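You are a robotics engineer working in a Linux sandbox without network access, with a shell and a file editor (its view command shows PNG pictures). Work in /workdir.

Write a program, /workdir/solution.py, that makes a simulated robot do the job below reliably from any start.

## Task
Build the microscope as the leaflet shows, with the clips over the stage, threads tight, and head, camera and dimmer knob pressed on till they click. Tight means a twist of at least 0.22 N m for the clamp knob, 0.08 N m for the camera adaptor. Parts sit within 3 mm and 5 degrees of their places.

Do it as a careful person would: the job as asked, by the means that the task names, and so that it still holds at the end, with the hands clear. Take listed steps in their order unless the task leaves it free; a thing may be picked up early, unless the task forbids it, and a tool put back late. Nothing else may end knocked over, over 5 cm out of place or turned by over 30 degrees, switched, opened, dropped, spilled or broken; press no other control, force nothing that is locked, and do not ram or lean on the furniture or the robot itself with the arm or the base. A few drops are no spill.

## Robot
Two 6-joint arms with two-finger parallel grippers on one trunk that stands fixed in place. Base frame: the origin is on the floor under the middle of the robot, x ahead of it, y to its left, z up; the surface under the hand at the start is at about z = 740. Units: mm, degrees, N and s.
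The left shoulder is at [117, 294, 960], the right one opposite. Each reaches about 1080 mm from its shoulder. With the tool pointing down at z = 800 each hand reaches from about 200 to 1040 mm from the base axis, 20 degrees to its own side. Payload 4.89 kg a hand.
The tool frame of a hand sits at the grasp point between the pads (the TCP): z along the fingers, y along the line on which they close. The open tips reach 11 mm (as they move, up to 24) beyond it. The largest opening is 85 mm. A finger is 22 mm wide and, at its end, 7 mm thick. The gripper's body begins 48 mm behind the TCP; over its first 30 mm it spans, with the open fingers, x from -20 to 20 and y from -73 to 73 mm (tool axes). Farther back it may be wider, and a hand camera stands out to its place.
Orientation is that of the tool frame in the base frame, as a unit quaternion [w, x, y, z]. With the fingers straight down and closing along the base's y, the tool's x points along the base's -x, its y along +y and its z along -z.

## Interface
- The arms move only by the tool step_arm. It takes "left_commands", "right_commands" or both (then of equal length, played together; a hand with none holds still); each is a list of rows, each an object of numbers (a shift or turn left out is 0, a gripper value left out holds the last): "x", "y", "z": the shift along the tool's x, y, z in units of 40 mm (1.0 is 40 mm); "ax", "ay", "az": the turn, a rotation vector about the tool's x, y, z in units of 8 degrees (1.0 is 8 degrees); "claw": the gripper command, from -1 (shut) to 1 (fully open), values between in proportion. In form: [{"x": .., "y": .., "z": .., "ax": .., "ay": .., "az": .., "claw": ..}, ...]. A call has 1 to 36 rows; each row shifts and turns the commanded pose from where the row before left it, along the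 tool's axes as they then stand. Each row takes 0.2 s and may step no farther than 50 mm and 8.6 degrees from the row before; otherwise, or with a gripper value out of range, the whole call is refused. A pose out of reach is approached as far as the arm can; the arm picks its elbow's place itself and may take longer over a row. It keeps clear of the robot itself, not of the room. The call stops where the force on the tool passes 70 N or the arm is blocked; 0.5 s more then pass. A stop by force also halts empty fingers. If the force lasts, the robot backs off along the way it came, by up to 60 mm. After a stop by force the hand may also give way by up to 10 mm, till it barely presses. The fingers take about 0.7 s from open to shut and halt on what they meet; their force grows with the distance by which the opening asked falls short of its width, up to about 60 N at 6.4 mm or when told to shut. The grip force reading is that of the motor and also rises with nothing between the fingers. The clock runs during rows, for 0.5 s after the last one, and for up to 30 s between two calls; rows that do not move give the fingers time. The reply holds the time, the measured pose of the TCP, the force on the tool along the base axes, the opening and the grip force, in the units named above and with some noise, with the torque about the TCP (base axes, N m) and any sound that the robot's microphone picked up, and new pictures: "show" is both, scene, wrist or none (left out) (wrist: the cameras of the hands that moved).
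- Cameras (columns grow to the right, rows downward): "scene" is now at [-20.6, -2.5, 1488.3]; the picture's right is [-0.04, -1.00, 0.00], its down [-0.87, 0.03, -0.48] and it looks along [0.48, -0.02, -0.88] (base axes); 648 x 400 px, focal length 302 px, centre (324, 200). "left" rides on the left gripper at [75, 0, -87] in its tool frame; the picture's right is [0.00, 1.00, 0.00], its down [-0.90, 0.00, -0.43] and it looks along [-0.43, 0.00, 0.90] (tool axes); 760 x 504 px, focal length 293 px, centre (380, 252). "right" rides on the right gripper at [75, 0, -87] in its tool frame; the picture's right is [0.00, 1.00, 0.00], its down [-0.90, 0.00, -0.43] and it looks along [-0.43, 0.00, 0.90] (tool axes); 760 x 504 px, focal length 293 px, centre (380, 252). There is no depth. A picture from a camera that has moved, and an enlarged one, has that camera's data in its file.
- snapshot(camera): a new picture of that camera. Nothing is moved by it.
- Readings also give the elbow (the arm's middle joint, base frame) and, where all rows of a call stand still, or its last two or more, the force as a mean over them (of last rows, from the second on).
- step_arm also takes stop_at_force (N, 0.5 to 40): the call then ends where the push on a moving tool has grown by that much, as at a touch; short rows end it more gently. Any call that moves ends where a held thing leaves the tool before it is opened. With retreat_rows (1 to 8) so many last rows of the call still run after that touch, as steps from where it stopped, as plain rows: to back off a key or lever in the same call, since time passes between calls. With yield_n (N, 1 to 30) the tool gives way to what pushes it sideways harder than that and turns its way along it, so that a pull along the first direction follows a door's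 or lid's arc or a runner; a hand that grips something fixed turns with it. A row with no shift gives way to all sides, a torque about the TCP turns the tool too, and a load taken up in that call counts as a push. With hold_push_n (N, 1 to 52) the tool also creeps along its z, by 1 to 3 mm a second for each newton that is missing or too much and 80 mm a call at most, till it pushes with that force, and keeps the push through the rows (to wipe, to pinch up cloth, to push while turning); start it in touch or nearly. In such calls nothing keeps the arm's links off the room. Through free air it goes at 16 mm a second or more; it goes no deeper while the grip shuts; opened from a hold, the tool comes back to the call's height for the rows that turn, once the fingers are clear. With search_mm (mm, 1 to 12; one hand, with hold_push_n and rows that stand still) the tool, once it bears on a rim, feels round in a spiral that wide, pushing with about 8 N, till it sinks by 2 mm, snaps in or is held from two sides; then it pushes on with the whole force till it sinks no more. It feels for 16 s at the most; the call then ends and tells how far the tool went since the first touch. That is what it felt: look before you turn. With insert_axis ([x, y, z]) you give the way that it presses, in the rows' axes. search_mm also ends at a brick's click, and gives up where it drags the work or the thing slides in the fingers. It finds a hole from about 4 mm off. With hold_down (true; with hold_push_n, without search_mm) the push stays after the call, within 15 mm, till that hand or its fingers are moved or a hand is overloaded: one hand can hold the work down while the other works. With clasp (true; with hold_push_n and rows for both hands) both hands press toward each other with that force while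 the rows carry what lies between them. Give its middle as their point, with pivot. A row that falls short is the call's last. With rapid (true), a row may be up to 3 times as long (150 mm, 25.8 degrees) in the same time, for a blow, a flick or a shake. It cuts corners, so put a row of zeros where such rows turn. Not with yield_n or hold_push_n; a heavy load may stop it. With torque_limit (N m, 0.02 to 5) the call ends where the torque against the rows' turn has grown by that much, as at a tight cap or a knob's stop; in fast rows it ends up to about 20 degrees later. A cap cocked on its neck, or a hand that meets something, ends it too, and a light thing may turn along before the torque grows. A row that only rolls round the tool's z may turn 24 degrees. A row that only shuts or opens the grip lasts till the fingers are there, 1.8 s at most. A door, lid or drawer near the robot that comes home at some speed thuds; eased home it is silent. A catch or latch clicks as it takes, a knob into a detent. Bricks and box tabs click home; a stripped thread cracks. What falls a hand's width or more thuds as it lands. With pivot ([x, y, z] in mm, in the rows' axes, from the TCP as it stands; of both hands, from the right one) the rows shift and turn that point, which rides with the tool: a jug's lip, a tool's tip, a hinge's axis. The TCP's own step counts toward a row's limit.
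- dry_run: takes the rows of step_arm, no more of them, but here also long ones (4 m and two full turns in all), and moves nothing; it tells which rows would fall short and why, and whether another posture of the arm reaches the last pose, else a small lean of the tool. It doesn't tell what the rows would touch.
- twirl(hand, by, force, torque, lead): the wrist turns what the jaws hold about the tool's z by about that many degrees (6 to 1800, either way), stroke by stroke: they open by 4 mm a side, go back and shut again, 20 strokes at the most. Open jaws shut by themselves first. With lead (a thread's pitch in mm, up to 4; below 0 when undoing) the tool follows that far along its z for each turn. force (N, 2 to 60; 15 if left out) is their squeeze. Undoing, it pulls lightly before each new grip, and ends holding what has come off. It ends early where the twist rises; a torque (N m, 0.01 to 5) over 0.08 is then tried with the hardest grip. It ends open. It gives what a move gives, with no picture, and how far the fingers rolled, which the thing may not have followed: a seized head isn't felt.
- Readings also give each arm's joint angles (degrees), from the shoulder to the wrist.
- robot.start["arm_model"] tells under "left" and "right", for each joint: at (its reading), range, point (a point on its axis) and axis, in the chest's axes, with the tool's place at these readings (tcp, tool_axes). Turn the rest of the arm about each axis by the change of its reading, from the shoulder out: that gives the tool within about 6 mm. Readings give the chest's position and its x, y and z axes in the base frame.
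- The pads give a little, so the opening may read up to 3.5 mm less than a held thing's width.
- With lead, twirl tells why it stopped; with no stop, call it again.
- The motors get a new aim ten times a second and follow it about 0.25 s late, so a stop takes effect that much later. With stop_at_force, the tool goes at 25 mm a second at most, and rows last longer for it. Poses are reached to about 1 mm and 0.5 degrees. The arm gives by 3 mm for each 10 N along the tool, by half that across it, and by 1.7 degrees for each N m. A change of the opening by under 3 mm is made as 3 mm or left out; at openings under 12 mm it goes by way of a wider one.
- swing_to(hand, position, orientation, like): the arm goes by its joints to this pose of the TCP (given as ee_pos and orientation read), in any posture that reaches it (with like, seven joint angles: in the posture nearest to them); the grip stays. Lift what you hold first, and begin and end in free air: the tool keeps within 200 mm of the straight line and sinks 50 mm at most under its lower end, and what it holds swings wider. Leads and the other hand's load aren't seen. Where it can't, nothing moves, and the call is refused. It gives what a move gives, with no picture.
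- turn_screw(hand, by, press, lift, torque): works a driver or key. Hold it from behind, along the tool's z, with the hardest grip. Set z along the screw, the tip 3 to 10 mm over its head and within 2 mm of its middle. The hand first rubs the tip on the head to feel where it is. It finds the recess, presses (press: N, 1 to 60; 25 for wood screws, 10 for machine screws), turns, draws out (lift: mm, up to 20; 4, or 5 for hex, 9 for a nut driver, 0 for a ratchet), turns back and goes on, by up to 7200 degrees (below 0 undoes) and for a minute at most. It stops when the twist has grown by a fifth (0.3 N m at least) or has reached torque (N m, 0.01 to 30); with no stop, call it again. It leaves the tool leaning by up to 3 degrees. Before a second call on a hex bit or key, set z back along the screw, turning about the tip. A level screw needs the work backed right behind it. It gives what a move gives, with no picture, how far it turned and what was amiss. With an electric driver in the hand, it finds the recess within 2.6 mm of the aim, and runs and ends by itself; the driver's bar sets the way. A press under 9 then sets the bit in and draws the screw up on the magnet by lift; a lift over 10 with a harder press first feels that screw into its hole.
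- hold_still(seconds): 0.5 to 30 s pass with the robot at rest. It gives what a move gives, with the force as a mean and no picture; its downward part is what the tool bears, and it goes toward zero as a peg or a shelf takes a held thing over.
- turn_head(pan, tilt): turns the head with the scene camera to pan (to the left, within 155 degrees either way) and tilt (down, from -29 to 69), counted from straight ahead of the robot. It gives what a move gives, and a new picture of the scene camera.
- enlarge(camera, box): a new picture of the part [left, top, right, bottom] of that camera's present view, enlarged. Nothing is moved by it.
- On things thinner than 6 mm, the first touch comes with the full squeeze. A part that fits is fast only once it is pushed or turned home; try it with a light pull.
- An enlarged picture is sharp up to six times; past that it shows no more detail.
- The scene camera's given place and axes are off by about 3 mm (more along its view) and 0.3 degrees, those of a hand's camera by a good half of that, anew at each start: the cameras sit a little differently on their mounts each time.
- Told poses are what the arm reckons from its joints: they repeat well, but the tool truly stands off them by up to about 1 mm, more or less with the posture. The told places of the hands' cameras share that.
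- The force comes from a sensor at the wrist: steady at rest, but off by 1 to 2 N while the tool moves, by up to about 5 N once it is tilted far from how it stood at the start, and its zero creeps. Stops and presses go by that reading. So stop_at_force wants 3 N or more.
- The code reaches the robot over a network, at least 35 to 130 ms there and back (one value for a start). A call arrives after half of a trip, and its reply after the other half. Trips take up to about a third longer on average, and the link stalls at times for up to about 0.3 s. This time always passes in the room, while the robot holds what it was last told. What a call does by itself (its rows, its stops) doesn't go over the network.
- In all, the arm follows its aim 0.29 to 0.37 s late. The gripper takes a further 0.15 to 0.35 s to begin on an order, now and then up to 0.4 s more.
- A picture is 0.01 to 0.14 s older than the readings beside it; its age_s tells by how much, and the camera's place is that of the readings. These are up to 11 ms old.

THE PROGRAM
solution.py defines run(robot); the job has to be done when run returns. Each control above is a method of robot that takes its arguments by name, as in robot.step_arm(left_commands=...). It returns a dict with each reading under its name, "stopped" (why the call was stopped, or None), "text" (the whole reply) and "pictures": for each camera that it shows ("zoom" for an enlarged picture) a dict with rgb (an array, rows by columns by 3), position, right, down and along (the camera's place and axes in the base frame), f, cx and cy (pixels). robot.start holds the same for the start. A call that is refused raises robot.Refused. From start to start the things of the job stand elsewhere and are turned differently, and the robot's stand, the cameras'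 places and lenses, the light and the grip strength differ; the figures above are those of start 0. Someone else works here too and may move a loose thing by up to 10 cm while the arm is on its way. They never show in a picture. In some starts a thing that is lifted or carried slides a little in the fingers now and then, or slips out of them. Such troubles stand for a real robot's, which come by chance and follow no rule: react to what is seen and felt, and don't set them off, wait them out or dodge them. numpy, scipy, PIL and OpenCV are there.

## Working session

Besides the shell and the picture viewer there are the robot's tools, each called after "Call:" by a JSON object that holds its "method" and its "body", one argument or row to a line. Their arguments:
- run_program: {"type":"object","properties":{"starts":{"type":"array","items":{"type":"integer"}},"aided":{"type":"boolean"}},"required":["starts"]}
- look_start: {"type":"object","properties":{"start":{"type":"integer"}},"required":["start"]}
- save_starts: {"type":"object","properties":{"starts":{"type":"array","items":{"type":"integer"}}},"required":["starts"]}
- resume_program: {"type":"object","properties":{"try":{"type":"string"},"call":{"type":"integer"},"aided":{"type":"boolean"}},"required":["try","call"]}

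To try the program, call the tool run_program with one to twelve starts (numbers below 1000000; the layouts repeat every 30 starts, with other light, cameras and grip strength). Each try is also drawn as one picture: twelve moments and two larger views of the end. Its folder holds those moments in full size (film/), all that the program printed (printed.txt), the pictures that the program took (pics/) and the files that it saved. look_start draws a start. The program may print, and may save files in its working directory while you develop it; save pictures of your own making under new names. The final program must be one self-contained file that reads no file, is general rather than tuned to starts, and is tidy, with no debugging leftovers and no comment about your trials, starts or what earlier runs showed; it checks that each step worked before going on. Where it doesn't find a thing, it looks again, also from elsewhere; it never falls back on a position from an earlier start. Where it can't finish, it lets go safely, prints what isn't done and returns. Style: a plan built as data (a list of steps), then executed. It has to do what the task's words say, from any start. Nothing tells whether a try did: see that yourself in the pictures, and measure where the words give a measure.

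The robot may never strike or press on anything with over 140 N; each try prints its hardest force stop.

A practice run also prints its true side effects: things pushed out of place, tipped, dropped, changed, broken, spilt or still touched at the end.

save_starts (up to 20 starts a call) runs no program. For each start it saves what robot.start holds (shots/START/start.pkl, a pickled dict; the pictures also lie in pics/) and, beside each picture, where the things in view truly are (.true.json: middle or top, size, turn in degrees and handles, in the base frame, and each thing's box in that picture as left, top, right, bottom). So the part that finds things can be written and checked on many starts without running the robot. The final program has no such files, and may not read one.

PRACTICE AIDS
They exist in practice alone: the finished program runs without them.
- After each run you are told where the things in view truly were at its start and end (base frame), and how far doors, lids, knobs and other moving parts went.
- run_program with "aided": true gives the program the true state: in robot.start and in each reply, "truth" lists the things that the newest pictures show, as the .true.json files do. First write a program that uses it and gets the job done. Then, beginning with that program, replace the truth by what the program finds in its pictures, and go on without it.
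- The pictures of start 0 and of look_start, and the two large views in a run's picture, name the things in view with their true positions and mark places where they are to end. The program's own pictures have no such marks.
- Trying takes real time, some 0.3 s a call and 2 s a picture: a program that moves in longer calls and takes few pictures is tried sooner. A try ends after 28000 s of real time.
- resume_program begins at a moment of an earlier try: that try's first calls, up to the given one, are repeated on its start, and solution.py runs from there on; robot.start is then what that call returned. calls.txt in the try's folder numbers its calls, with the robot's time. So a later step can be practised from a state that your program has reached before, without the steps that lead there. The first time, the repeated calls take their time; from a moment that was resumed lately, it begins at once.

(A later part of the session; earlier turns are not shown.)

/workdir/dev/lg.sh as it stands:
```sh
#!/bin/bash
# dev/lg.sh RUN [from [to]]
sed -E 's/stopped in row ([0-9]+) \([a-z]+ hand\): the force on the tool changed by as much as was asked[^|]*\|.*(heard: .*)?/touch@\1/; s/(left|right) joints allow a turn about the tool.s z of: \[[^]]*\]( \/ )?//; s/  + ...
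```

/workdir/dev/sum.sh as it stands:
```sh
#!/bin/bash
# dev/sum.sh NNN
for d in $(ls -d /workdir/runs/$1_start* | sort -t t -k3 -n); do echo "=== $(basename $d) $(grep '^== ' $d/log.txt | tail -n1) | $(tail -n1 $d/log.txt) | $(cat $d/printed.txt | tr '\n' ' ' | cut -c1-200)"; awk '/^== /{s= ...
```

Call:
{"method": "run_program", "body": {
  "starts": [70,71,73,75,76,79],
  "aided": true
}}

```text
start 70: the program ran to its end; ended at 2662 s after 1114 calls; force stops 0; side effects: none; picture: runs/021_start70/film.png
truly, at the start (base frame, mm): stage plate middle [262.0, 171.0, 756.0], turned 161.0 degrees; stage clip middle [549.0, 355.0, 756.0], turned -74.0 degrees; stage clip middle [310.0, 282.0, 756.0], turned 3.0 degrees; long spacer middle [360.0, 200.0, 770.0], turned -90.0 degrees; short spacer middle [435.0, 200.0, 758.0], turned -90.0 degrees; ring light middle [407.0, 275.0, 764.0], turned -77.0 degrees; focus arm middle [434.0, 388.0, 768.0], turned -115.0 degrees; column washer middle [520.0, 210.0, 754.0], turned 16.0 degrees; zoom body middle [341.0, -56.0, 787.0], turned -50.0 degrees; eye tube middle [442.0, -68.0, 769.0], turned 15.0 degrees; eyepiece middle [259.0, 17.0, 768.0], turned -134.0 degrees; eye cup middle [284.0, -136.0, 759.0], turned 106.0 degrees; eye tube middle [408.0, -272.0, 754.0], turned 172.0 degrees; eyepiece middle [591.0, -84.0, 768.0], turned -55.0 degrees; eye cup middle [232.0, -195.0, 759.0], turned -132.0 degrees; dimmer knob middle [200.0, -117.0, 750.0], turned -96.0 degrees
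truly, at the end (base frame, mm): stage plate middle [396.0, 75.0, 774.0], turned 156.0 degrees; stage clip middle [413.0, 40.0, 776.0], turned 26.0 degrees; stage clip middle [413.0, 111.0, 776.0], turned 153.0 degrees; long spacer middle [490.0, 75.0, 792.0], turned -89.0 degrees; short spacer middle [490.0, 75.0, 848.0], turned -90.0 degrees; ring light middle [436.0, 75.0, 826.0], turned -90.0 degrees; focus arm middle [438.0, 75.0, 874.0], turned -90.0 degrees; column washer middle [491.0, 75.0, 896.0], turned 42.0 degrees; zoom body middle [395.0, 70.0, 871.0], turned -90.0 degrees; eye tube middle [379.0, 109.0, 941.0], turned 15.0 degrees; eyepiece middle [379.0, 110.0, 963.0], turned -125.0 degrees; eye cup middle [379.0, 110.0, 982.0], turned 89.0 degrees; eye tube middle [379.0, 41.0, 941.0], turned 85.0 degrees; eyepiece middle [378.0, 41.0, 963.0], turned -47.0 degrees; eye cup middle [378.0, 41.0, 982.0], turned -96.0 degrees; dimmer knob middle [340.0, 25.0, 780.0], turned -117.0 degrees
The microscope is built.

start 71: the program ran to its end; ended at 3083 s after 1362 calls; force stops 0; side effects: none; picture: runs/021_start71/film.png
truly, at the start (base frame, mm): stage plate middle [361.0, 110.0, 756.0], turned -136.0 degrees; stage clip middle [475.0, 303.0, 756.0], turned 114.0 degrees; stage clip middle [470.0, 167.0, 756.0], turned 128.0 degrees; long spacer middle [507.0, -121.0, 770.0], turned -166.0 degrees; short spacer middle [535.0, 150.0, 758.0], turned -90.0 degrees; ring light middle [566.0, 230.0, 764.0], turned -90.0 degrees; focus arm middle [567.0, 303.0, 768.0], turned -90.0 degrees; column washer middle [622.0, 142.0, 754.0], turned -95.0 degrees; zoom body middle [434.0, -106.0, 787.0], turned -66.0 degrees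; eye tube middle [455.0, -337.0, 754.0], turned -4.0 degrees; eyepiece middle [385.0, -262.0, 768.0], turned 171.0 degrees; eye cup middle [326.0, -161.0, 759.0], turned 81.0 degrees; eye tube middle [576.0, -182.0, 769.0], turned 165.0 degrees; eyepiece middle [586.0, -232.0, 768.0], turned 130.0 degrees; eye cup middle [323.0, -265.0, 759.0], turned -77.0 degrees; dimmer knob middle [434.0, 141.0, 757.0], turned 158.0 degrees
truly, at the end (base frame, mm): stage plate middle [503.0, 33.0, 774.0], turned -136.0 degrees; stage clip middle [516.0, -5.0, 776.0], turned 23.0 degrees; stage clip middle [524.0, 66.0, 776.0], turned 146.0 degrees; long spacer middle [597.0, 23.0, 792.0], turned -96.0 degrees; short spacer middle [597.0, 23.0, 848.0], turned -96.0 degrees; ring light middle [544.0, 28.0, 826.0], turned -96.0 degrees; focus arm middle [545.0, 28.0, 874.0], turned -96.0 degrees; column washer middle [598.0, 22.0, 896.0], turned -91.0 degrees; zoom body middle [502.0, 27.0, 871.0], turned -96.0 degrees; eye tube middle [483.0, 0.0, 941.0], turned 8.0 degrees; eyepiece middle [483.0, 0.0, 963.0], turned -176.0 degrees; eye cup middle [483.0, 0.0, 982.0], turned 173.0 degrees; eye tube middle [491.0, 68.0, 941.0], turned -180.0 degrees; eyepiece middle [491.0, 68.0, 963.0], turned 143.0 degrees; eye cup middle [336.0, 224.0, 768.0], turned -55.0 degrees; dimmer knob middle [443.0, -12.0, 780.0], turned 148.0 degrees
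The microscope is built.

start 73: the program ran to its end; ended at 1974 s after 790 calls; force stops 0; side effects: none; picture: runs/021_start73/film.png
truly, at the start (base frame, mm): stage plate middle [380.0, 160.0, 756.0], turned -90.0 degrees; stage clip middle [381.0, 343.0, 753.0], turned -95.0 degrees; stage clip middle [465.0, 262.0, 756.0], turned -10.0 degrees; long spacer middle [460.0, 150.0, 770.0], turned -90.0 degrees; short spacer middle [535.0, 150.0, 758.0], turned -90.0 degrees; ring light middle [566.0, 230.0, 764.0], turned -90.0 degrees; focus arm middle [567.0, 303.0, 768.0], turned -90.0 degrees; column washer middle [461.0, 203.0, 754.0], turned 167.0 degrees; zoom body middle [445.0, -120.0, 787.0], turned -90.0 degrees; eye tube middle [367.0, -89.0, 769.0], turned -113.0 degrees; eyepiece middle [720.0, -134.0, 768.0], turned -76.0 degrees; eye cup middle [577.0, -232.0, 759.0], turned -121.0 degrees; eye tube middle [480.0, -255.0, 771.0], turned -90.0 degrees; eyepiece middle [638.0, -269.0, 768.0], turned -36.0 degrees; eye cup middle [360.0, -230.0, 759.0], turned -90.0 degrees; dimmer knob middle [310.0, -243.0, 752.0], turned -155.0 degrees
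truly, at the end (base frame, mm): stage plate middle [495.0, 25.0, 774.0], turned -92.0 degrees; stage clip middle [513.0, -10.0, 776.0], turned 26.0 degrees; stage clip middle [513.0, 61.0, 776.0], turned 153.0 degrees; long spacer middle [590.0, 26.0, 792.0], turned -90.0 degrees; short spacer middle [590.0, 25.0, 848.0], turned -90.0 degrees; ring light middle [536.0, 26.0, 826.0], turned -90.0 degrees; focus arm middle [538.0, 26.0, 874.0], turned -90.0 degrees; column washer middle [590.0, 25.0, 896.0], turned 172.0 degrees; zoom body middle [495.0, 20.0, 871.0], turned -90.0 degrees; eye tube middle [479.0, 60.0, 941.0], turned -111.0 degrees; eyepiece middle [479.0, 60.0, 963.0], turned -29.0 degrees; eye cup middle [479.0, 60.0, 982.0], turned -115.0 degrees; eye tube middle [479.0, -8.0, 941.0], turned -78.0 degrees; eyepiece middle [478.0, -8.0, 963.0], turned -23.0 degrees; eye cup middle [478.0, -8.0, 982.0], turned -86.0 degrees; dimmer knob middle [440.0, -25.0, 780.0], turned -148.0 degrees
The microscope is built.

start 75: the program ran to its end; ended at 2141 s after 892 calls; force stops 0; side effects: none; picture: runs/021_start75/film.png
truly, at the start (base frame, mm): stage plate middle [386.0, 336.0, 756.0], turned -19.0 degrees; stage clip middle [474.0, 252.0, 756.0], turned -2.0 degrees; stage clip middle [389.0, 168.0, 756.0], turned 92.0 degrees; long spacer middle [331.0, 62.0, 770.0], turned 17.0 degrees; short spacer middle [377.0, 8.0, 758.0], turned -13.0 degrees; ring light middle [566.0, 230.0, 764.0], turned -90.0 degrees; focus arm middle [541.0, 337.0, 768.0], turned 123.0 degrees; column washer middle [626.0, 162.0, 754.0], turned 10.0 degrees; zoom body middle [493.0, -125.0, 787.0], turned -138.0 degrees; eye tube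 middle [534.0, -201.0, 769.0], turned 140.0 degrees; eyepiece middle [324.0, -56.0, 768.0], turned -36.0 degrees; eye cup middle [465.0, -299.0, 755.0], turned -83.0 degrees; eye tube middle [618.0, -251.0, 769.0], turned 9.0 degrees; eyepiece middle [675.0, -273.0, 768.0], turned -35.0 degrees; eye cup middle [321.0, -293.0, 755.0], turned 152.0 degrees; dimmer knob middle [542.0, -277.0, 757.0], turned 120.0 degrees
truly, at the end (base frame, mm): stage plate middle [495.0, 25.0, 774.0], turned -24.0 degrees; stage clip middle [512.0, -10.0, 776.0], turned 28.0 degrees; stage clip middle [513.0, 60.0, 776.0], turned 154.0 degrees; long spacer middle [590.0, 25.0, 792.0], turned 0.0 degrees; short spacer middle [590.0, 25.0, 848.0], turned 0.0 degrees; ring light middle [536.0, 25.0, 826.0], turned -90.0 degrees; focus arm middle [538.0, 25.0, 874.0], turned -90.0 degrees; column washer middle [591.0, 25.0, 896.0], turned 10.0 degrees; zoom body middle [495.0, 19.0, 871.0], turned -90.0 degrees; eye tube middle [479.0, 59.0, 941.0], turned 138.0 degrees; eyepiece middle [479.0, 58.0, 963.0], turned -44.0 degrees; eye cup middle [479.0, 58.0, 982.0], turned -63.0 degrees; eye tube middle [479.0, -10.0, 941.0], turned 21.0 degrees; eyepiece middle [479.0, -10.0, 963.0], turned -28.0 degrees; eye cup middle [479.0, -10.0, 982.0], turned 148.0 degrees; dimmer knob middle [440.0, -25.0, 780.0], turned 119.0 degrees
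The microscope is built.

start 76: the program ran to its end; ended at 2113 s after 910 calls; force stops 0; side effects: none; picture: runs/021_start76/film.png
truly, at the start (base frame, mm): stage plate middle [331.0, 134.0, 756.0], turned -30.0 degrees; stage clip middle [356.0, 223.0, 756.0], turned -117.0 degrees; stage clip middle [240.0, 321.0, 746.0], turned -70.0 degrees; long spacer middle [527.0, 109.0, 770.0], turned 56.0 degrees; short spacer middle [446.0, 89.0, 758.0], turned 100.0 degrees; ring light middle [466.0, 180.0, 764.0], turned -90.0 degrees; focus arm middle [467.0, 253.0, 768.0], turned -90.0 degrees; column washer middle [273.0, -4.0, 754.0], turned 45.0 degrees; zoom body middle [345.0, -171.0, 787.0], turned -90.0 degrees; eye tube middle [436.0, -214.0, 769.0], turned 145.0 degrees; eyepiece middle [523.0, -322.0, 768.0], turned -2.0 degrees; eye cup middle [223.0, -264.0, 759.0], turned -165.0 degrees; eye tube middle [433.0, -155.0, 769.0], turned 45.0 degrees; eyepiece middle [211.0, -33.0, 758.0], turned 95.0 degrees; eye cup middle [246.0, -332.0, 759.0], turned 24.0 degrees; dimmer knob middle [209.0, 8.0, 752.0], turned -104.0 degrees
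truly, at the end (base frame, mm): stage plate middle [396.0, -26.0, 774.0], turned -34.0 degrees; stage clip middle [414.0, 9.0, 776.0], turned 153.0 degrees; stage clip middle [413.0, -61.0, 776.0], turned 28.0 degrees; long spacer middle [491.0, -27.0, 792.0], turned 89.0 degrees; short spacer middle [491.0, -27.0, 848.0], turned 89.0 degrees; ring light middle [438.0, -26.0, 826.0], turned -91.0 degrees; focus arm middle [439.0, -26.0, 874.0], turned -91.0 degrees; zoom body middle [396.0, -31.0, 871.0], turned -91.0 degrees; eye tube middle [379.0, -59.0, 941.0], turned 151.0 degrees; eyepiece middle [379.0, -59.0, 963.0], turned 15.0 degrees; eye cup middle [381.0, 8.0, 982.0], turned -172.0 degrees; eye tube middle [380.0, 8.0, 941.0], turned 45.0 degrees; eyepiece middle [381.0, 8.0, 963.0], turned 102.0 degrees; eye cup middle [379.0, -59.0, 982.0], turned 54.0 degrees; dimmer knob middle [340.0, -75.0, 780.0], turned -94.0 degrees; clamp knob middle [491.0, -27.0, 910.0], turned 164.0 degrees
The microscope is built.

start 79: the program ran to its end; ended at 1913 s after 785 calls; force stops 0; side effects: none; picture: runs/021_start79/film.png
truly, at the start (base frame, mm): stage plate middle [358.0, 174.0, 756.0], turned 64.0 degrees; stage clip middle [308.0, 328.0, 756.0], turned -167.0 degrees; stage clip middle [280.0, 59.0, 753.0], turned -43.0 degrees; long spacer middle [403.0, 308.0, 770.0], turned 95.0 degrees; short spacer middle [283.0, 250.0, 758.0], turned -31.0 degrees; ring light middle [490.0, 162.0, 764.0], turned -90.0 degrees; focus arm middle [528.0, 323.0, 768.0], turned 81.0 degrees; column washer middle [401.0, 254.0, 754.0], turned -161.0 degrees; zoom body middle [395.0, -121.0, 787.0], turned -90.0 degrees; eye tube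 middle [470.0, -149.0, 769.0], turned -19.0 degrees; eyepiece middle [296.0, -266.0, 768.0], turned -71.0 degrees; eye cup middle [263.0, -216.0, 756.0], turned -92.0 degrees; eye tube middle [636.0, -270.0, 769.0], turned -152.0 degrees; eyepiece middle [397.0, -374.0, 753.0], turned -47.0 degrees; eye cup middle [476.0, -93.0, 759.0], turned 62.0 degrees; dimmer knob middle [336.0, -102.0, 757.0], turned -132.0 degrees
truly, at the end (base frame, mm): stage plate middle [446.0, 24.0, 774.0], turned 58.0 degrees; stage clip middle [463.0, -10.0, 776.0], turned 25.0 degrees; stage clip middle [462.0, 60.0, 776.0], turned 153.0 degrees; long spacer middle [540.0, 25.0, 792.0], turned 90.0 degrees; short spacer middle [540.0, 25.0, 848.0], turned 0.0 degrees; ring light middle [486.0, 25.0, 826.0], turned -90.0 degrees; focus arm middle [488.0, 25.0, 874.0], turned -90.0 degrees; column washer middle [541.0, 25.0, 896.0], turned -150.0 degrees; zoom body middle [445.0, 20.0, 871.0], turned -91.0 degrees; eye tube middle [429.0, 59.0, 941.0], turned -8.0 degrees; eyepiece middle [429.0, 59.0, 963.0], turned -61.0 degrees; eye cup middle [429.0, -8.0, 982.0], turned -111.0 degrees; eye tube middle [429.0, -8.0, 941.0], turned -140.0 degrees; eyepiece middle [429.0, -8.0, 963.0], turned -78.0 degrees; eye cup middle [429.0, 59.0, 982.0], turned 71.0 degrees; dimmer knob middle [390.0, -25.0, 780.0], turned -126.0 degrees
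The microscope is built.
```

```bash
cd /workdir && W=170 bash dev/sum.sh 021
```

```text
=== 021_start70 == 19 right eye cup call 1048 t 2486 real 4882 | end real 5258 cpu 430 581 MB | The microscope is built. 
  [] stock 20 of 20 t 117 [('camera adaptor', 589, -189, 764, 89), ('eye tube', 407, -272, 753, 80), ('stage clip', 311, 280, 758, 92), ('stage clip', 559, 357, 755, 88),
  [0] stock 20 of 20 t 314 [('camera adaptor', 589, -189, 763, 89), ('eye tube', 406, -272, 753, 80), ('stage clip', 310, 280, 758, 94), ('stage clip', 549, 354, 754, 80)
  [0] 368s TROUBLE there is no room to take the dimmer knob
  [0] 415s TROUBLE there is no room to take the dimmer knob
  [0] stock 20 of 20 t 654 [('camera adaptor', 587, -188, 764, 90), ('eye tube', 406, -272, 754, 80), ('stage clip', 311, 280, 758, 91), ('stage clip', 549, 354, 753, 82)
  [3] 1187s TROUBLE it doesn't show which way the right stage clip points
  [18] 2415s TROUBLE the eye cup slipped out of the right hand
  [19] 2532s TROUBLE the fingers did not close on the eye cup as expected
=== 021_start71 == 19 right eye cup call 1276 t 2860 real 5939 | end real 6419 cpu 399 515 MB | The microscope is built. 
  [] stock 20 of 20 t 117 [('focus arm', 570, 302, 757, 170), ('camera', 517, -331, 756, 90), ('camera adaptor', 625, -85, 763, 90), ('eye tube', 456, -337, 752, 91), ('s
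  [1] 242s TROUBLE the stage plate slipped out of the left hand
  [3]   # 247 step_arm | heard: thud / stopped in row 16 (right hand): the held thing left the tool; the commanded pose is now the measured one
  [3] 489s TROUBLE the stage clip slipped out of the right hand
  [4] 694s TROUBLE the long spacer is no longer where it was
  [10] 1239s TROUBLE the zoom body slipped out of the right hand
  [13] 1581s TROUBLE the camera slipped out of the right hand
  [18] stock 1 of 2 t 2189 [] ['clip rack', 'tube rack', 'eyepiece rack', 'head rack', 'scrap tray']
  [18] 2310s TROUBLE the left eye cup would not go in
  [18] 2480s TROUBLE the eye cup slipped out of the left hand
  [18] 2559s TROUBLE the eye cup slipped out of the left hand
  [18] 2648s TROUBLE the fingers did not close on the eye cup as expected
  [18] 2772s TROUBLE the eye cup slipped out of the left hand
  [19]   # 1299 step_arm | heard: thud
=== 021_start73 == 19 right eye cup call 748 t 1866 real 4126 | end real 4512 cpu 247 516 MB | The microscope is built. 
  [] stock 20 of 20 t 120 [('camera adaptor', 511, -147, 762, 90), ('stage clip', 465, 261, 754, 89), ('dimmer knob', 308, -244, 752, 37), ('stage clip', 380, 342, 751, 1
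  [2] 501s TROUBLE it doesn't show which way the left stage clip points
=== 021_start75 == 19 right eye cup call 849 t 2036 real 4424 | end real 4745 cpu 249 514 MB | The microscope is built. 
  [] stock 20 of 20 t 114 [('eye cup', 464, -298, 755, 27), ('eye cup', 319, -292, 755, 22), ('camera adaptor', 710, -162, 763, 90), ('stage clip', 474, 251, 755, 94), ('
  [12] 1263s TROUBLE the camera adaptor slipped out of the right hand
  [12] 1336s TROUBLE the camera adaptor slipped out of the right hand
  [13] 1530s TROUBLE the camera slipped out of the left hand
  [18] 1906s TROUBLE the eye cup slipped out of the right hand
=== 021_start76 == 19 right eye cup call 859 t 1990 real 4321 | end real 4632 cpu 265 526 MB | The microscope is built. 
  [] stock 20 of 20 t 150 [('focus arm', 468, 253, 756, 172), ('camera', 313, -353, 762, 22), ('clamp knob', 212, 211, 756, 33), ('camera adaptor', 587, -179, 762, 88), (
  [1] 276s TROUBLE the stage plate slipped out of the left hand
  [2] 400s TROUBLE it doesn't show which way the left stage clip points
  [13]   # 645 step_arm | heard: thud / stopped in row 9 (left hand): the held thing left the tool; the commanded pose is now the measured one
  [13] 1571s TROUBLE the camera slipped out of the left hand
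  [13] 1597s TROUBLE the camera slipped out of the left hand
  [13] 1624s TROUBLE the camera slipped out of the left hand
=== 021_start79 == 19 right eye cup call 727 t 1781 real 3929 | end real 4289 cpu 233 518 MB | The microscope is built. 
  [] stock 20 of 20 t 113 [('camera adaptor', 642, -195, 763, 92), ('eye cup', 262, -216, 755, 32), ('eyepiece', 395, -374, 752, 91), ('stage clip', 306, 327, 755, 92), (
  [0] 167s TROUBLE the fingers met something on their way to the dimmer knob
  [18] 1706s TROUBLE the eye cup slipped out of the right hand
```

```bash
cd /workdir; ls; wc -l src/*.py; bash dev/lg.sh 021_start71 | awk '/^== 18 /,/^end/' | cut -c1-220
```

```text
dev
pics
runs
shots
solution.py
src
start0
tile.py
tmp
   120 src/a_geo.py
   345 src/b_shape.py
   102 src/c_kit.py
   142 src/d_arm.py
   214 src/e_view.py
   508 src/f_find.py
   306 src/g_motion.py
   331 src/h_bench.py
   208 src/i_grasp.py
    53 src/j_plan.py
    94 src/k_job.py
   502 src/l_job.py
  2925 total
== 18 left eye cup call 856 t 1954 real 4035
 1973s recognised 0.50 0.76 3.00 816
 1973s inspect True [ 326.5 -162.1 759. ] 0.60 ERR [ 0.6 -1.1 0. ] tilt 1 0 [118]
 1973s move right w 35 open 49.00 cost 6.49 slants [15. 15.] tip [-1.5 -0.4 6.6] cam -67 to [491. 68. 973.] 0
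 1979s hover 0.63 [ 0.16 0.19 -0.15] 0.03 ERR [ 0.7 -1. -0.1] tilt 1 0 [119]
 # 870 step_arm | stopped in row 3 (right hand): the held thing left the tool; the commanded pose is now the measured one
 1984s grip 30.00 35 5.4 [ 0.4 -0.3 0. ]
 1998s track 0.46 432 [-0.53 -1.73 0. ] -0.06
 1998s track 0.46 294 [-0. 0.82 0. ] -0.44
 1998s line up 0.57 625 [-0.05 0.89 -0.35]
 1998s load [0.59, 0.59, 0.59, 0.59, 0.59, 0.51, 0.59, 0.57, 0.2, 0.15, 0.15, 0.14] 478 [-0.13 0.17 -0.03] [ 0.01 -0.01 0.06] ERR [ 0.3 -0.9 0.3] tilt 0 1 PRIOR [ 0.4 -1.1 0.3] [120]
 2004s touch 7.91 8.70 [-0.1 -0.7 0.3]
 # 882 step_arm 10 3 | the right tool went since the first touch: [-0.3, 2.3, -0.5]
 2022s searched -0.68 [-1.2 -2.6 8.7]
 2024s down -1.48 [-2.2 -0.3 20.6]
 2028s track 0.43 436 [ 0.1 -0.5 0. ] 0.33
 2028s track 0.34 263 [-0.11 0.93 0. ] -0.22
 2028s line up 0.53 480 [-0.31 1.39 -0.09]
 2028s check [0.09, 0.09, 0.07] 493 [-0.1 0.16 0.52] [-0.06 -0.05 0.01] lean 0.12 5.43 ERR [-3.2 1.5 -3.7] tilt 0 24 [121]
 2042s track 0.46 443 [ 0.42 -0.14 0. ] 0.28
 2042s track 0.44 358 [ 0.61 0.38 -0. ] -0.30
 2042s check [0.12, 0.11, 0.05] 254 [-0.37 0.32 -2.92] [-0.08 0.06 0. ] lean 0.14 3.71 ERR [-2.6 1.7 -7.1] tilt 0 24 [122]
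 2046s track 0.47 396 [-0.64 -0.06 0. ] 0.38
 2046s track 0.47 212 [-0. -0.16 0. ] -0.36
 2046s check [0.1, 0.1, 0.1] 247 [-0.38 0.26 0.39] [-0.13 -0.23 0. ] lean 0.13 3.67 ERR [-3.5 1.2 -3.8] tilt 0 24 [123]
 2051s inspect False [490.3 70.6 760. ] 0.20 ERR [ -2.8 4.6 -226. ] tilt 0 24
 2051s inspect False [490.3 70.6 760. ] 0.20 ERR [ -2.8 4.6 -226. ] tilt 0 24
 2087s aloft [] [124]
 stock 1 of 2 t 2189 [] ['clip rack', 'tube rack', 'eyepiece rack', 'head rack', 'scrap tray']
 2207s recognised 0.58 0.73 3.00 819
 2207s inspect True [ 323.7 -266.4 759. ] 0.40 ERR [ 0.7 -1.4 -0. ] tilt 0 0 [125]
 2207s move left w 35 open 49.00 cost 5.75 slants [0. 0.] tip [0. 0. 6.1] cam -10 to [490. 67. 973.] 0
 2228s hover 0.60 [-0.26 1.48 0.15] 0.19 ERR [0.5 0.1 0.1] tilt 1 0 [126]
 # 985 step_arm | stopped in row 3 (left hand): the held thing left the tool; the commanded pose is now the measured one
 2233s grip 30.00 35 3.9 [0.6 0.2 0.7]
 2248s track 0.45 481 [0.52 1.55 0. ] -0.08
 2248s track 0.37 341 [-0.51 0.44 0. ] -0.77
 2248s line up 0.37 792 [ 0.6 -1.35 0.04]
 2248s load [0.43, 0.43, 0.28, 0.43, 0.18, 0.12, 0.43, 0.43, 0.13, 0.13, 0.13, 0.13] 478 [-0.45 0.24 -0.25] [ 0.01 -0.06 0.13] ERR [ 0. 0.7 -0.5] tilt 0 1 PRIOR [ 0.5 0.5 -0.3] [127]
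 2252s touch 25.13 8.70 [ 0.3 0.2 -0.3]
 # 994 step_arm 10 3 | the left tool went since the first touch: [0.2, -0.6, -7.5] / stopped in row 3 (left hand): it sank and bears again, or is held from two sides; the commanded pose is now the measured one
 2256s searched 14.83 [ 0.6 -0.6 2.3]
 # 995 step_arm 10 6 | the left tool went since the first touch: [3.0, 0.4, -4.0]
 2273s searched 11.03 [ 2. -1.6 6.2]
 2277s track 0.42 463 [0.95 0.16 0. ] 0.80
 2277s track 0.35 334 [-0.52 0.41 0. ] -0.77
 2277s line up 0.43 774 [ 0.35 -1.15 0.16]
 2277s load [0.1, 0.18, 0.19, 0.18, 0.18, 0.14, 0.14, 0.09, 0.1, 0.11, 0.06, 0.08] 491 [-1. -0.18 5.56] [ 0.04 5.49 -0.01] ERR [-2.5 -0.1 -5.8] tilt 6 3 PRIOR [ -1.1 0. -11.4] [128]
 2281s touch 20.63 8.70 [ 0.3 -0.7 -0.1]
 # 1003 step_arm 10 3 | the left tool went since the first touch: [8.9, -4.9, -12.1] / stopped in row 3 (left hand): it sank and bears again, or is held from two sides; the commanded pose is now the measured one
 2292s searched 7.67 [ 0.6 -0.4 2.7]
 # 1004 step_arm 10 6 | the left tool went since the first touch: [-2.4, -6.2, 3.7]
 2309s searched 12.16 [3. 1.6 5.7]
 2310s TROUBLE the left eye cup would not go in
 2357s recognised 0.53 0.75 3.00 818
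 2357s inspect True [ 327.6 -267.8 759.2] 0.50 ERR [ 0.6 -0.8 0.2] tilt 0 0 [129]
 2357s move left w 35 open 49.00 cost 5.70 slants [0. 0.] tip [0. 0. 6.1] cam 165 to [490. 69. 973.] 0
 2372s hover 0.59 [ 0.27 1.12 -0.16] 0.52 ERR [0.8 0.4 0.1] tilt 0 0 [130]
 2377s grip 30.00 35 5.6 [ 0.2 -0.2 0.9]
 2391s track 0.50 433 [ 0.94 -0.32 0. ] 1.05
 2391s track 0.42 270 [ 0.56 -0.61 -0. ] 0.27
 2391s line up 0.35 542 [-0.96 -1.38 0.85]
 2391s load [0.44, 0.16, 0.44, 0.45, 0.44, 0.44, 0.44, 0.45, 0.14, 0.12, 0.13, 0.11] 469 [ 1.35 0.03 -0.96] [ 0.12 -0.43 0.03] ERR [ 1.5 -0. -0.6] tilt 0 0 PRIOR [ 0.1 -0.1 0.4] [131]
 2396s touch 13.17 8.70 [0.1 0.2 0.5]
 # 1038 step_arm 10 3 | the left tool went since the first touch: [-0.4, -1.0, -13.3] / stopped in row 3 (left hand): it sank and bears again, or is held from two sides; the commanded pose is now the measured one
 2401s searched -0.83 [ 0.4 -0.3 1.5]
 2402s down -3.72 [-1.5 0.2 10.9]
 2407s track 0.52 440 [-0.65 0.25 0. ] -0.27
 2407s track 0.41 260 [0.61 0.07 0. ] -0.19
 2407s line up 0.36 513 [-0.75 -1.52 0.87]
 2407s check [0.11, 0.12, 0.11] 448 [-0.2 -0.15 -0.92] [ 0.15 -0.1 -0.01] lean 0.19 5.70 ERR [ 4.6 1.7 -15.1] tilt 0 18 [132]
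 2417s track 0.45 599 [-0.28 0.66 0. ] -0.00
 2417s track 0.44 375 [ 0.03 -0.64 0. ] -0.51
 2417s check [0.1, 0.06, 0.09] 255 [-0.28 0.15 -0.54] [-0.24 -0.21 0.01] lean 0.11 5.10 ERR [ 4.3 2.1 -14.7] tilt 0 18 [133]
 2420s track 0.48 415 [0.01 0.66 0. ] 0.61
 2420s track 0.41 161 [-0.03 -0.38 -0. ] 0.06
 2420s check [0.12, 0.12, 0.13] 245 [-0.06 -0.19 -0.2 ] [0.05 0.02 0. ] lean 0.16 4.62 ERR [ 4.1 1.5 -14.3] tilt 0 18 [134]
 2420s inspect False [490.5 65.4 760. ] 1.20 ERR [ -16.5 8.5 -216. ] tilt 1 91
 2420s inspect False [490.5 65.4 760. ] 1.20 ERR [ -16.5 8.5 -216. ] tilt 1 91
 2458s aloft [(array([486., 66., 996.]), 0.32, 5865, 4.0)] [135]
 2469s recognised 0.58 0.28 2.17 855
 2469s inspect True [486.8 66. 996. ] 18.30 ERR [0.4 0.4 0.1] tilt 18 18 [136]
 2469s move left w 35 open 49.00 cost 5.44 slants [ 3. 15.] tip [ 1.6 -2.5 1.9] cam 161 to [490. 68. 973.] 0
 2473s hover 0.65 [ 0.15 -0.14 0.06] 0.07 ERR [0.5 0.3 0.2] tilt 18 18 [137]
 # 1081 step_arm | stopped in row 3 (left hand): the held thing left the tool; the commanded pose is now the measured one
 2478s grip 30.40 35 3.3 [0.8 0.4 0. ]
 # 1082 step_arm 8 | stopped in row 4 (left hand): the held thing left the tool; the commanded pose is now the measured one
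 2480s TROUBLE the eye cup slipped out of the left hand
 2483s track 0.49 532 [-0.02 -0.03 -0. ] 0.01
 2483s track 0.37 491 [0.31 0.08 0. ] -0.13
 2483s check [0.2, 0.2, 0.21] 273 [-0.09 -0.3 0.39] [0.23 0.02 0. ] lean 0.27 4.90 ERR [ 4.4 1.4 -13.8] tilt 0 19 [138]
 2488s track 0.48 419 [-0.2 0.22 0. ] -0.15
 2488s track 0.31 489 [0.21 0.11 0. ] 0.21
 2488s check [0.11, 0.07, 0.15] 289 [-0.23 0.37 11.61] [-0.04 -0.21 0. ] lean 0.18 5.98 ERR [ 4.3 2.6 -2.5] tilt 0 19 [139]
 2492s track 0.46 480 [ 0.47 -0.32 -0. ] -0.06
 2492s track 0.25 421 [-0.67 0.24 0. ] -0.20
 2492s check [0.18, 0.14, 0.14] 246 [-0.07 0.64 -0.15] [-0.3 -0.02 -0. ] lean 0.18 4.06 ERR [ 4.3 2.9 -14.3] tilt 0 19 [140]
 2492s inspect False [486.8 66. 760. ] 18.40 ERR [ -20.6 9.3 -214.9] tilt 18 93
 2492s inspect False [486.8 66. 760. ] 18.40 ERR [ -20.6 9.3 -214.9] tilt 18 93
 2523s aloft [(array([487., 67., 996.]), 0.21, 4651, 4.0), (array([507., 57., 975.]), 0.21, 3144, 3.4)] [141]
 2534s recognised 0.58 0.29 2.20 853
 2534s inspect True [486.9 66.6 995.9] 18.70 ERR [0.4 1.1 0. ] tilt 19 19 [142]
 2534s move left w 35 open 49.00 cost 5.73 slants [ 9. 15.] tip [-3. -0.1 1.9] cam 132 to [490. 68. 973.] 0
 2539s hover 0.55 [-0.08 -0.26 0.02] 0.09 ERR [0.3 0.8 0. ] tilt 19 19 [143]
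 2544s grip 30.00 35 4.5 [0.3 1. 0. ]
 2553s track 0.50 316 [-0.39 -0.09 0. ] 0.38
 2553s track 0.35 303 [ 0.52 -0.03 0. ] -0.29
 2553s line up 0.37 418 [-0.75 -0.88 0.23]
 2553s load [0.48, 0.18, 0.48, 0.15, 0.15, 0.48, 0.48, 0.48, 0.21, 0.18, 0.14, 0.16] 482 [ 0.51 0.05 -0.85] [ 0.11 -0.46 0.03] ERR [ 0.8 0.2 -0.8] tilt 0 0 PRIOR [0.4 0.1 0. ] [144]
 # 1129 step_arm 5 | stopped in row 5 (left hand): the held thing left the tool; the commanded pose is now the measured one
 2559s TROUBLE the eye cup slipped out of the left hand
 2564s track 0.46 335 [-0.13 0.08 0. ] 0.22
 2564s track 0.14 427 [ 0.23 -1.18 -0. ] -0.09
 2564s line up 0.37 454 [-1. -0.8 0.03]
 2564s check [0.15, 0.15, 0.16] 414 [-0.57 0.11 -1.06] [-0.19 -0.4 0.02] lean 0.18 3.13 ERR [ 1.4 -1.1 -15.2] tilt 0 20 [145]
 2574s track 0.46 428 [0.29 0.38 0. ] -0.26
 2574s track 0.33 490 [0.04 0.16 0. ] 0.25
 2574s check [0.07, 0.06, 0.1] 289 [ 0.33 -0. 9.99] [-0.03 0.16 0.01] lean 0.17 4.68 ERR [ 2.9 -0.5 -4.1] tilt 0 20 [146]
 2578s track 0.47 491 [ 0.26 -0.43 -0. ] -0.11
 2578s track 0.30 420 [-1.01 -0.21 -0. ] 0.39
 2578s check [0.16, 0.16, 0.14] 210 [ 0.05 0.01 -0.46] [-0.01 0.07 -0.01] lean 0.28 4.96 ERR [ 1.9 -1.1 -14.6] tilt 0 20 [147]
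 2578s inspect False [490.5 67.9 760. ] 0.40 ERR [ -16.5 10.9 -216. ] tilt 0 90
 2578s inspect False [490.5 67.9 760. ] 0.40 ERR [ -16.5 10.9 -216. ] tilt 0 90
 2614s aloft [(array([508., 57., 975.]), 0.22, 2399, 2.4)] [148]
 2626s recognised 0.44 0.32 1.85 581
 2626s inspect True [507.5 56.7 975.8] 90.20 ERR [ 0.7 -0.6 -0.2] tilt 90 90 [149]
 2626s move left w 35 open 49.00 cost 8.76 slants [0. 0.] tip [0.6 2.9 8.1] cam 86 to [611. 166. 767.] 90
 2641s hover 0.57 [-0.01 0.18 -0.07] 0.06 ERR [ 0.7 -0.4 -0.3] tilt 90 90 [150]
 # 1171 step_arm | stopped in row 3 (left hand): the held thing left the tool; the commanded pose is now the measured one
 2647s grip 32.00 35 0.1 [ 0.4 0.2 -0.3]
 2648s TROUBLE the fingers did not close on the eye cup as expected
 2650s track 0.53 453 [0.32 0.1 0. ] -0.46
 2650s track 0.28 171 [-0.54 0.27 0. ] -0.33
 2650s check [0.1, 0.13, 0.09] 271 [-0.2 -0.12 4.6 ] [ 0.06 -0.17 -0. ] lean 0.14 3.92 ERR [ 2.7 -0.6 -8.5] tilt 0 20 [151]
 2655s track 0.44 431 [ 0.64 -0.01 0. ] 0.24
 2655s track 0.36 426 [0.26 0.25 0. ] 0.09
 2655s check [0.08, 0.07, 0.08] 256 [-0.12 -0.07 -0.97] [ 0.03 -0.03 -0. ] lean 0.11 5.17 ERR [ 3.6 -0.4 -14.1] tilt 0 20 [152]
 2659s track 0.47 468 [ 0.38 -0.64 0. ] 0.08
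 2659s track 0.25 411 [-0.63 0.09 -0. ] -0.17
 2659s check [0.2, 0.15, 0.13] 210 [-0.1 0.43 -0.97] [-0.21 -0.08 0. ] lean 0.28 5.63 ERR [ 3.3 -0.5 -14.1] tilt 0 20 [153]
 2659s inspect False [507.5 56.9 760. ] 90.20 ERR [ -0.3 -0.4 -216. ] tilt 90 91
 2659s inspect False [507.5 56.9 760. ] 90.20 ERR [ -0.3 -0.4 -216. ] tilt 90 91
 2694s inspect False [634.2 207.9 777.9] 49.90 ERR [ 126.6 150.7 -197.9] tilt 50 91 [154]
 2704s inspect False [634.2 207.9 777.9] 49.90 ERR [ 126.6 150.7 -197.9] tilt 50 91 [155]
 2724s aloft [(array([488., 70., 996.]), 0.22, 4204, 4.0)] [156]
 2735s recognised 0.58 0.28 3.00 798
 2735s inspect True [487.6 69.3 995.4] 20.10 ERR [0.1 0.8 0.5] tilt 20 20 [157]
 2735s move left w 35 open 49.00 cost 5.63 slants [ 7. 15.] tip [-2.1 2.2 1.9] cam -52 to [490. 68. 973.] 0
 2748s hover 0.59 [0.03 0.35 0.04] 0.16 ERR [0.1 1.1 0.5] tilt 20 20 [158]
 2753s grip 30.00 35 3.3 [0.1 0.7 0.2]
 2765s track 0.48 440 [ 0.1 -0.11 0. ] 0.14
 2765s track 0.30 279 [-0.52 0.88 0. ] -0.25
 2765s line up 0.38 626 [ 0.77 -1.5 0.04]
 2765s load [0.42, 0.41, 0.42, 0.42, 0.16, 0.34, 0.41, 0.41, 0.14, 0.12, 0.13, 0.12] 447 [-0.24 0.26 -0.42] [ 0.15 -0.53 -0.05] ERR [-0.3 0.2 -0.6] tilt 1 0 PRIOR [-0.1 -0.1 -0.2] [159]
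 2771s touch 8.96 8.70 [0.7 0.5 0.3]
 # 1232 step_arm 10 3 | the left tool went since the first touch: [0.0, 0.0, -0.8] / stopped in row 3 (left hand): the held thing left the tool; the commanded pose is now the measured one
 2772s TROUBLE the eye cup slipped out of the left hand
 2776s track 0.46 480 [ 0.73 -0.64 0. ] 0.27
 2776s track 0.24 341 [-0.26 0.67 0. ] -0.31
 2776s line up 0.40 646 [ 0.85 -1.67 -0.32]
 2776s check [0.11, 0.17, 0.14] 552 [0.28 0.13 4.4 ] [-0.16 0.25 0. ] lean 0.18 3.41 ERR [ 2.5 0.8 -8.7] tilt 0 20 [160]
 2787s track 0.47 471 [ 0.82 -0.52 -0. ] 0.30
 2787s track 0.26 420 [-0.63 0.04 -0. ] -0.03
 2787s check [0.18, 0.26, 0.26] 244 [-1.1 0.58 7.65] [-0.34 -0.81 -0.01] lean 0.49 6.02 ERR [ 0.9 0.6 -5.5] tilt 1 20 [161]
 2787s colours 0.41 8.79
 2787s move left w 35 open 49.00 cost 4.78 slants [6. 0.] tip [0. 0. 5.1] cam -72 to [490. 68. 973.] 0
 2790s hover 0.14 [-0.03 -0.08 -0.06] 0.06 ERR [-1.3 0.9 -4.4] tilt 6 20 [162]
 2795s grip 30.00 35 5.5 [0.5 0.4 0.5]
 2804s track 0.50 441 [0.51 0.24 0. ] 0.01
 2804s track 0.44 324 [-0.3 0.56 0. ] -0.36
 2804s line up 0.51 825 [ 0.11 -1.58 0.12]
 2804s load [0.16, 0.18, 0.31, 0.19, 0.21, 0.18, 0.2, 0.12, 0.1, 0.1, 0.13, 0.09] 366 [ 0.8 -0.48 4.34] [ 0.53 12.93 -0.04] ERR [-0.7 1.4 -0.4] tilt 13 15 PRIOR [-1.2 1.4 -4.8] [163]
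 2809s touch 16.29 8.70 [0.7 0.7 0.2]
 # 1257 step_arm 10 3 | the left tool went since the first touch: [-0.3, -0.2, -17.1] / stopped in row 3 (left hand): it sank and bears again, or is held from two sides; the commanded pose is now the measured one
 2813s searched -1.63 [0.9 0.4 1.2]
 2815s down -1.63 [0.6 0.8 1.6]
 2818s track 0.47 450 [ 0.54 -0.53 0. ] 0.35
 2818s track 0.44 244 [-0.57 0.61 0. ] -0.19
 2818s line up 0.47 622 [ 0.4 -1.66 0.13]
 2818s check [0.56, 0.55, 0.12] 515 [ 0.45 0.26 -0.01] [0.33 1.08 0.02] lean 0.58 1.66 ERR [ 0.8 0.8 -0.2] tilt 1 1 [164]
 2818s colours 0.40 -0.01
 2841s line up 0.50 232 [ 1.15 -0.36 -1.35]
 2841s line up 0.43 534 [ 0.12 -0.76 -0.79]
 2841s review [0.5 0.5 0.04 0.08] -0.99 [165]
 2860s line up 0.34 606 [ 0.9 -2.32 1.07]
 2860s line up 0.39 357 [ 0.91 -1.45 0.7 ]
 2860s review [0.44 0.44 0.01 0.01] 2.31 [166]
== 19 right eye cup call 1276 t 2860 real 5939
 2884s aloft [(array([500., 54., 945.]), 0.23, 1356, 1.3), (array([500., 52., 945.]), 0.21, 1236, 1.3)] [167]
 2900s recognised 0.45 0.32 2.34 376
 2900s inspect True [509.4 53. 954.6] 87.90 ERR [ 0.6 -0.2 -0.3] tilt 88 87 [168]
 2900s move left w 35 open 49.00 cost 8.78 slants [17. 15.] tip [-2. 2.3 13.4] cam -135 to [530. 243. 767.] 90
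 2915s hover 0.00 [0. 0. 0.] 0.00 ERR [ 0.6 -0.2 -0.3] tilt 88 87 [169]
 2920s grip 30.00 35 5.4 [-2.1 -0.9 -0.6]
 # 1299 step_arm | heard: thud
 2948s recognised 0.39 0.67 3.00 622
 2948s inspect True [536.5 249.6 766.9] 90.10 ERR [ 0.6 0.8 -0.1] tilt 90 90 [170]
 2948s move left w 35 open 49.00 cost 14.89 slants [45. 45.] tip [-1.7 2.5 9.6] cam 34 to [536. 250. 749.] 0
 2955s hover 0.64 [ 0.34 0.05 -0.17] 0.35 ERR [ 1. 0.8 -0.2] tilt 90 90 [171]
 2960s grip 29.60 35 4.0 [ 0.3 -0.5 0.9]
 2984s recognised 0.59 0.80 3.00 816
 2984s inspect True [536.2 249.3 759.1] 0.20 ERR [0.2 0.3 0.1] tilt 0 0 [172]
 2984s move left w 35 open 49.00 cost 4.77 slants [0. 0.] tip [0. 0. 6.1] cam -110 to [483. 1. 973.] 0
 2992s hover 0.61 [0.08 0.11 0.05] 0.23 ERR [0.2 0.4 0.2] tilt 0 0 [173]
 2998s grip 30.00 35 4.3 [ 0.1 0.4 -0.5]
 3009s track 0.49 493 [ 1.35 -0.39 0. ] 0.27
 3009s track 0.49 270 [0.63 0.67 0. ] 0.75
 3009s line up 0.47 743 [-1.39 -0.57 -1.15]
 3009s load [0.56, 0.56, 0.56, 0.56, 0.56, 0.57, 0.57, 0.56, 0.13, 0.14, 0.12, 0.1] 456 [ 0.91 0.5 -0.14] [0. 0.22 0.13] ERR [ 1.4 1.1 -0.5] tilt 0 1 PRIOR [ 0.5 0.6 -0.3] [174]
 3015s touch 7.57 8.70 [ 0.3 0.5 -0.5]
 # 1341 step_arm 10 3 | the left tool went since the first touch: [-0.1, 1.3, 0.2]
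 3033s searched -0.13 [-2.6 -2.7 8. ]
 3035s down 0.06 [ 0.3 -1.4 2.2]
 3038s track 0.48 561 [-0.39 -1.68 0. ] -0.79
 3038s track 0.40 320 [-0.18 0.09 0. ] 0.31
 3038s line up 0.45 599 [-1.19 -1.26 -0.38]
 3038s check [0.6, 0.6, 0.16] 515 [-0.13 -0.11 0.07] [ 0.37 -0.31 0.05] lean 0.60 0.52 ERR [ 0.8 -0.1 -0. ] tilt 0 1 [175]
 3038s colours 0.55 0.07
 3059s line up 0.46 284 [ 0.52 0.56 -0.76]
 3059s line up 0.42 577 [-0.06 -0.09 -0.21]
 3059s review [0.46 0.45 0.11 0.09] -1.36 [176]
 3079s line up 0.32 610 [ 0.01 -1.67 0.86]
 3079s line up 0.40 357 [-0.26 -0.97 0.47]
 3079s review [0.46 0.46 0.01 0.01] 1.96 [177]
end real 6419 cpu 399 515 MB
```

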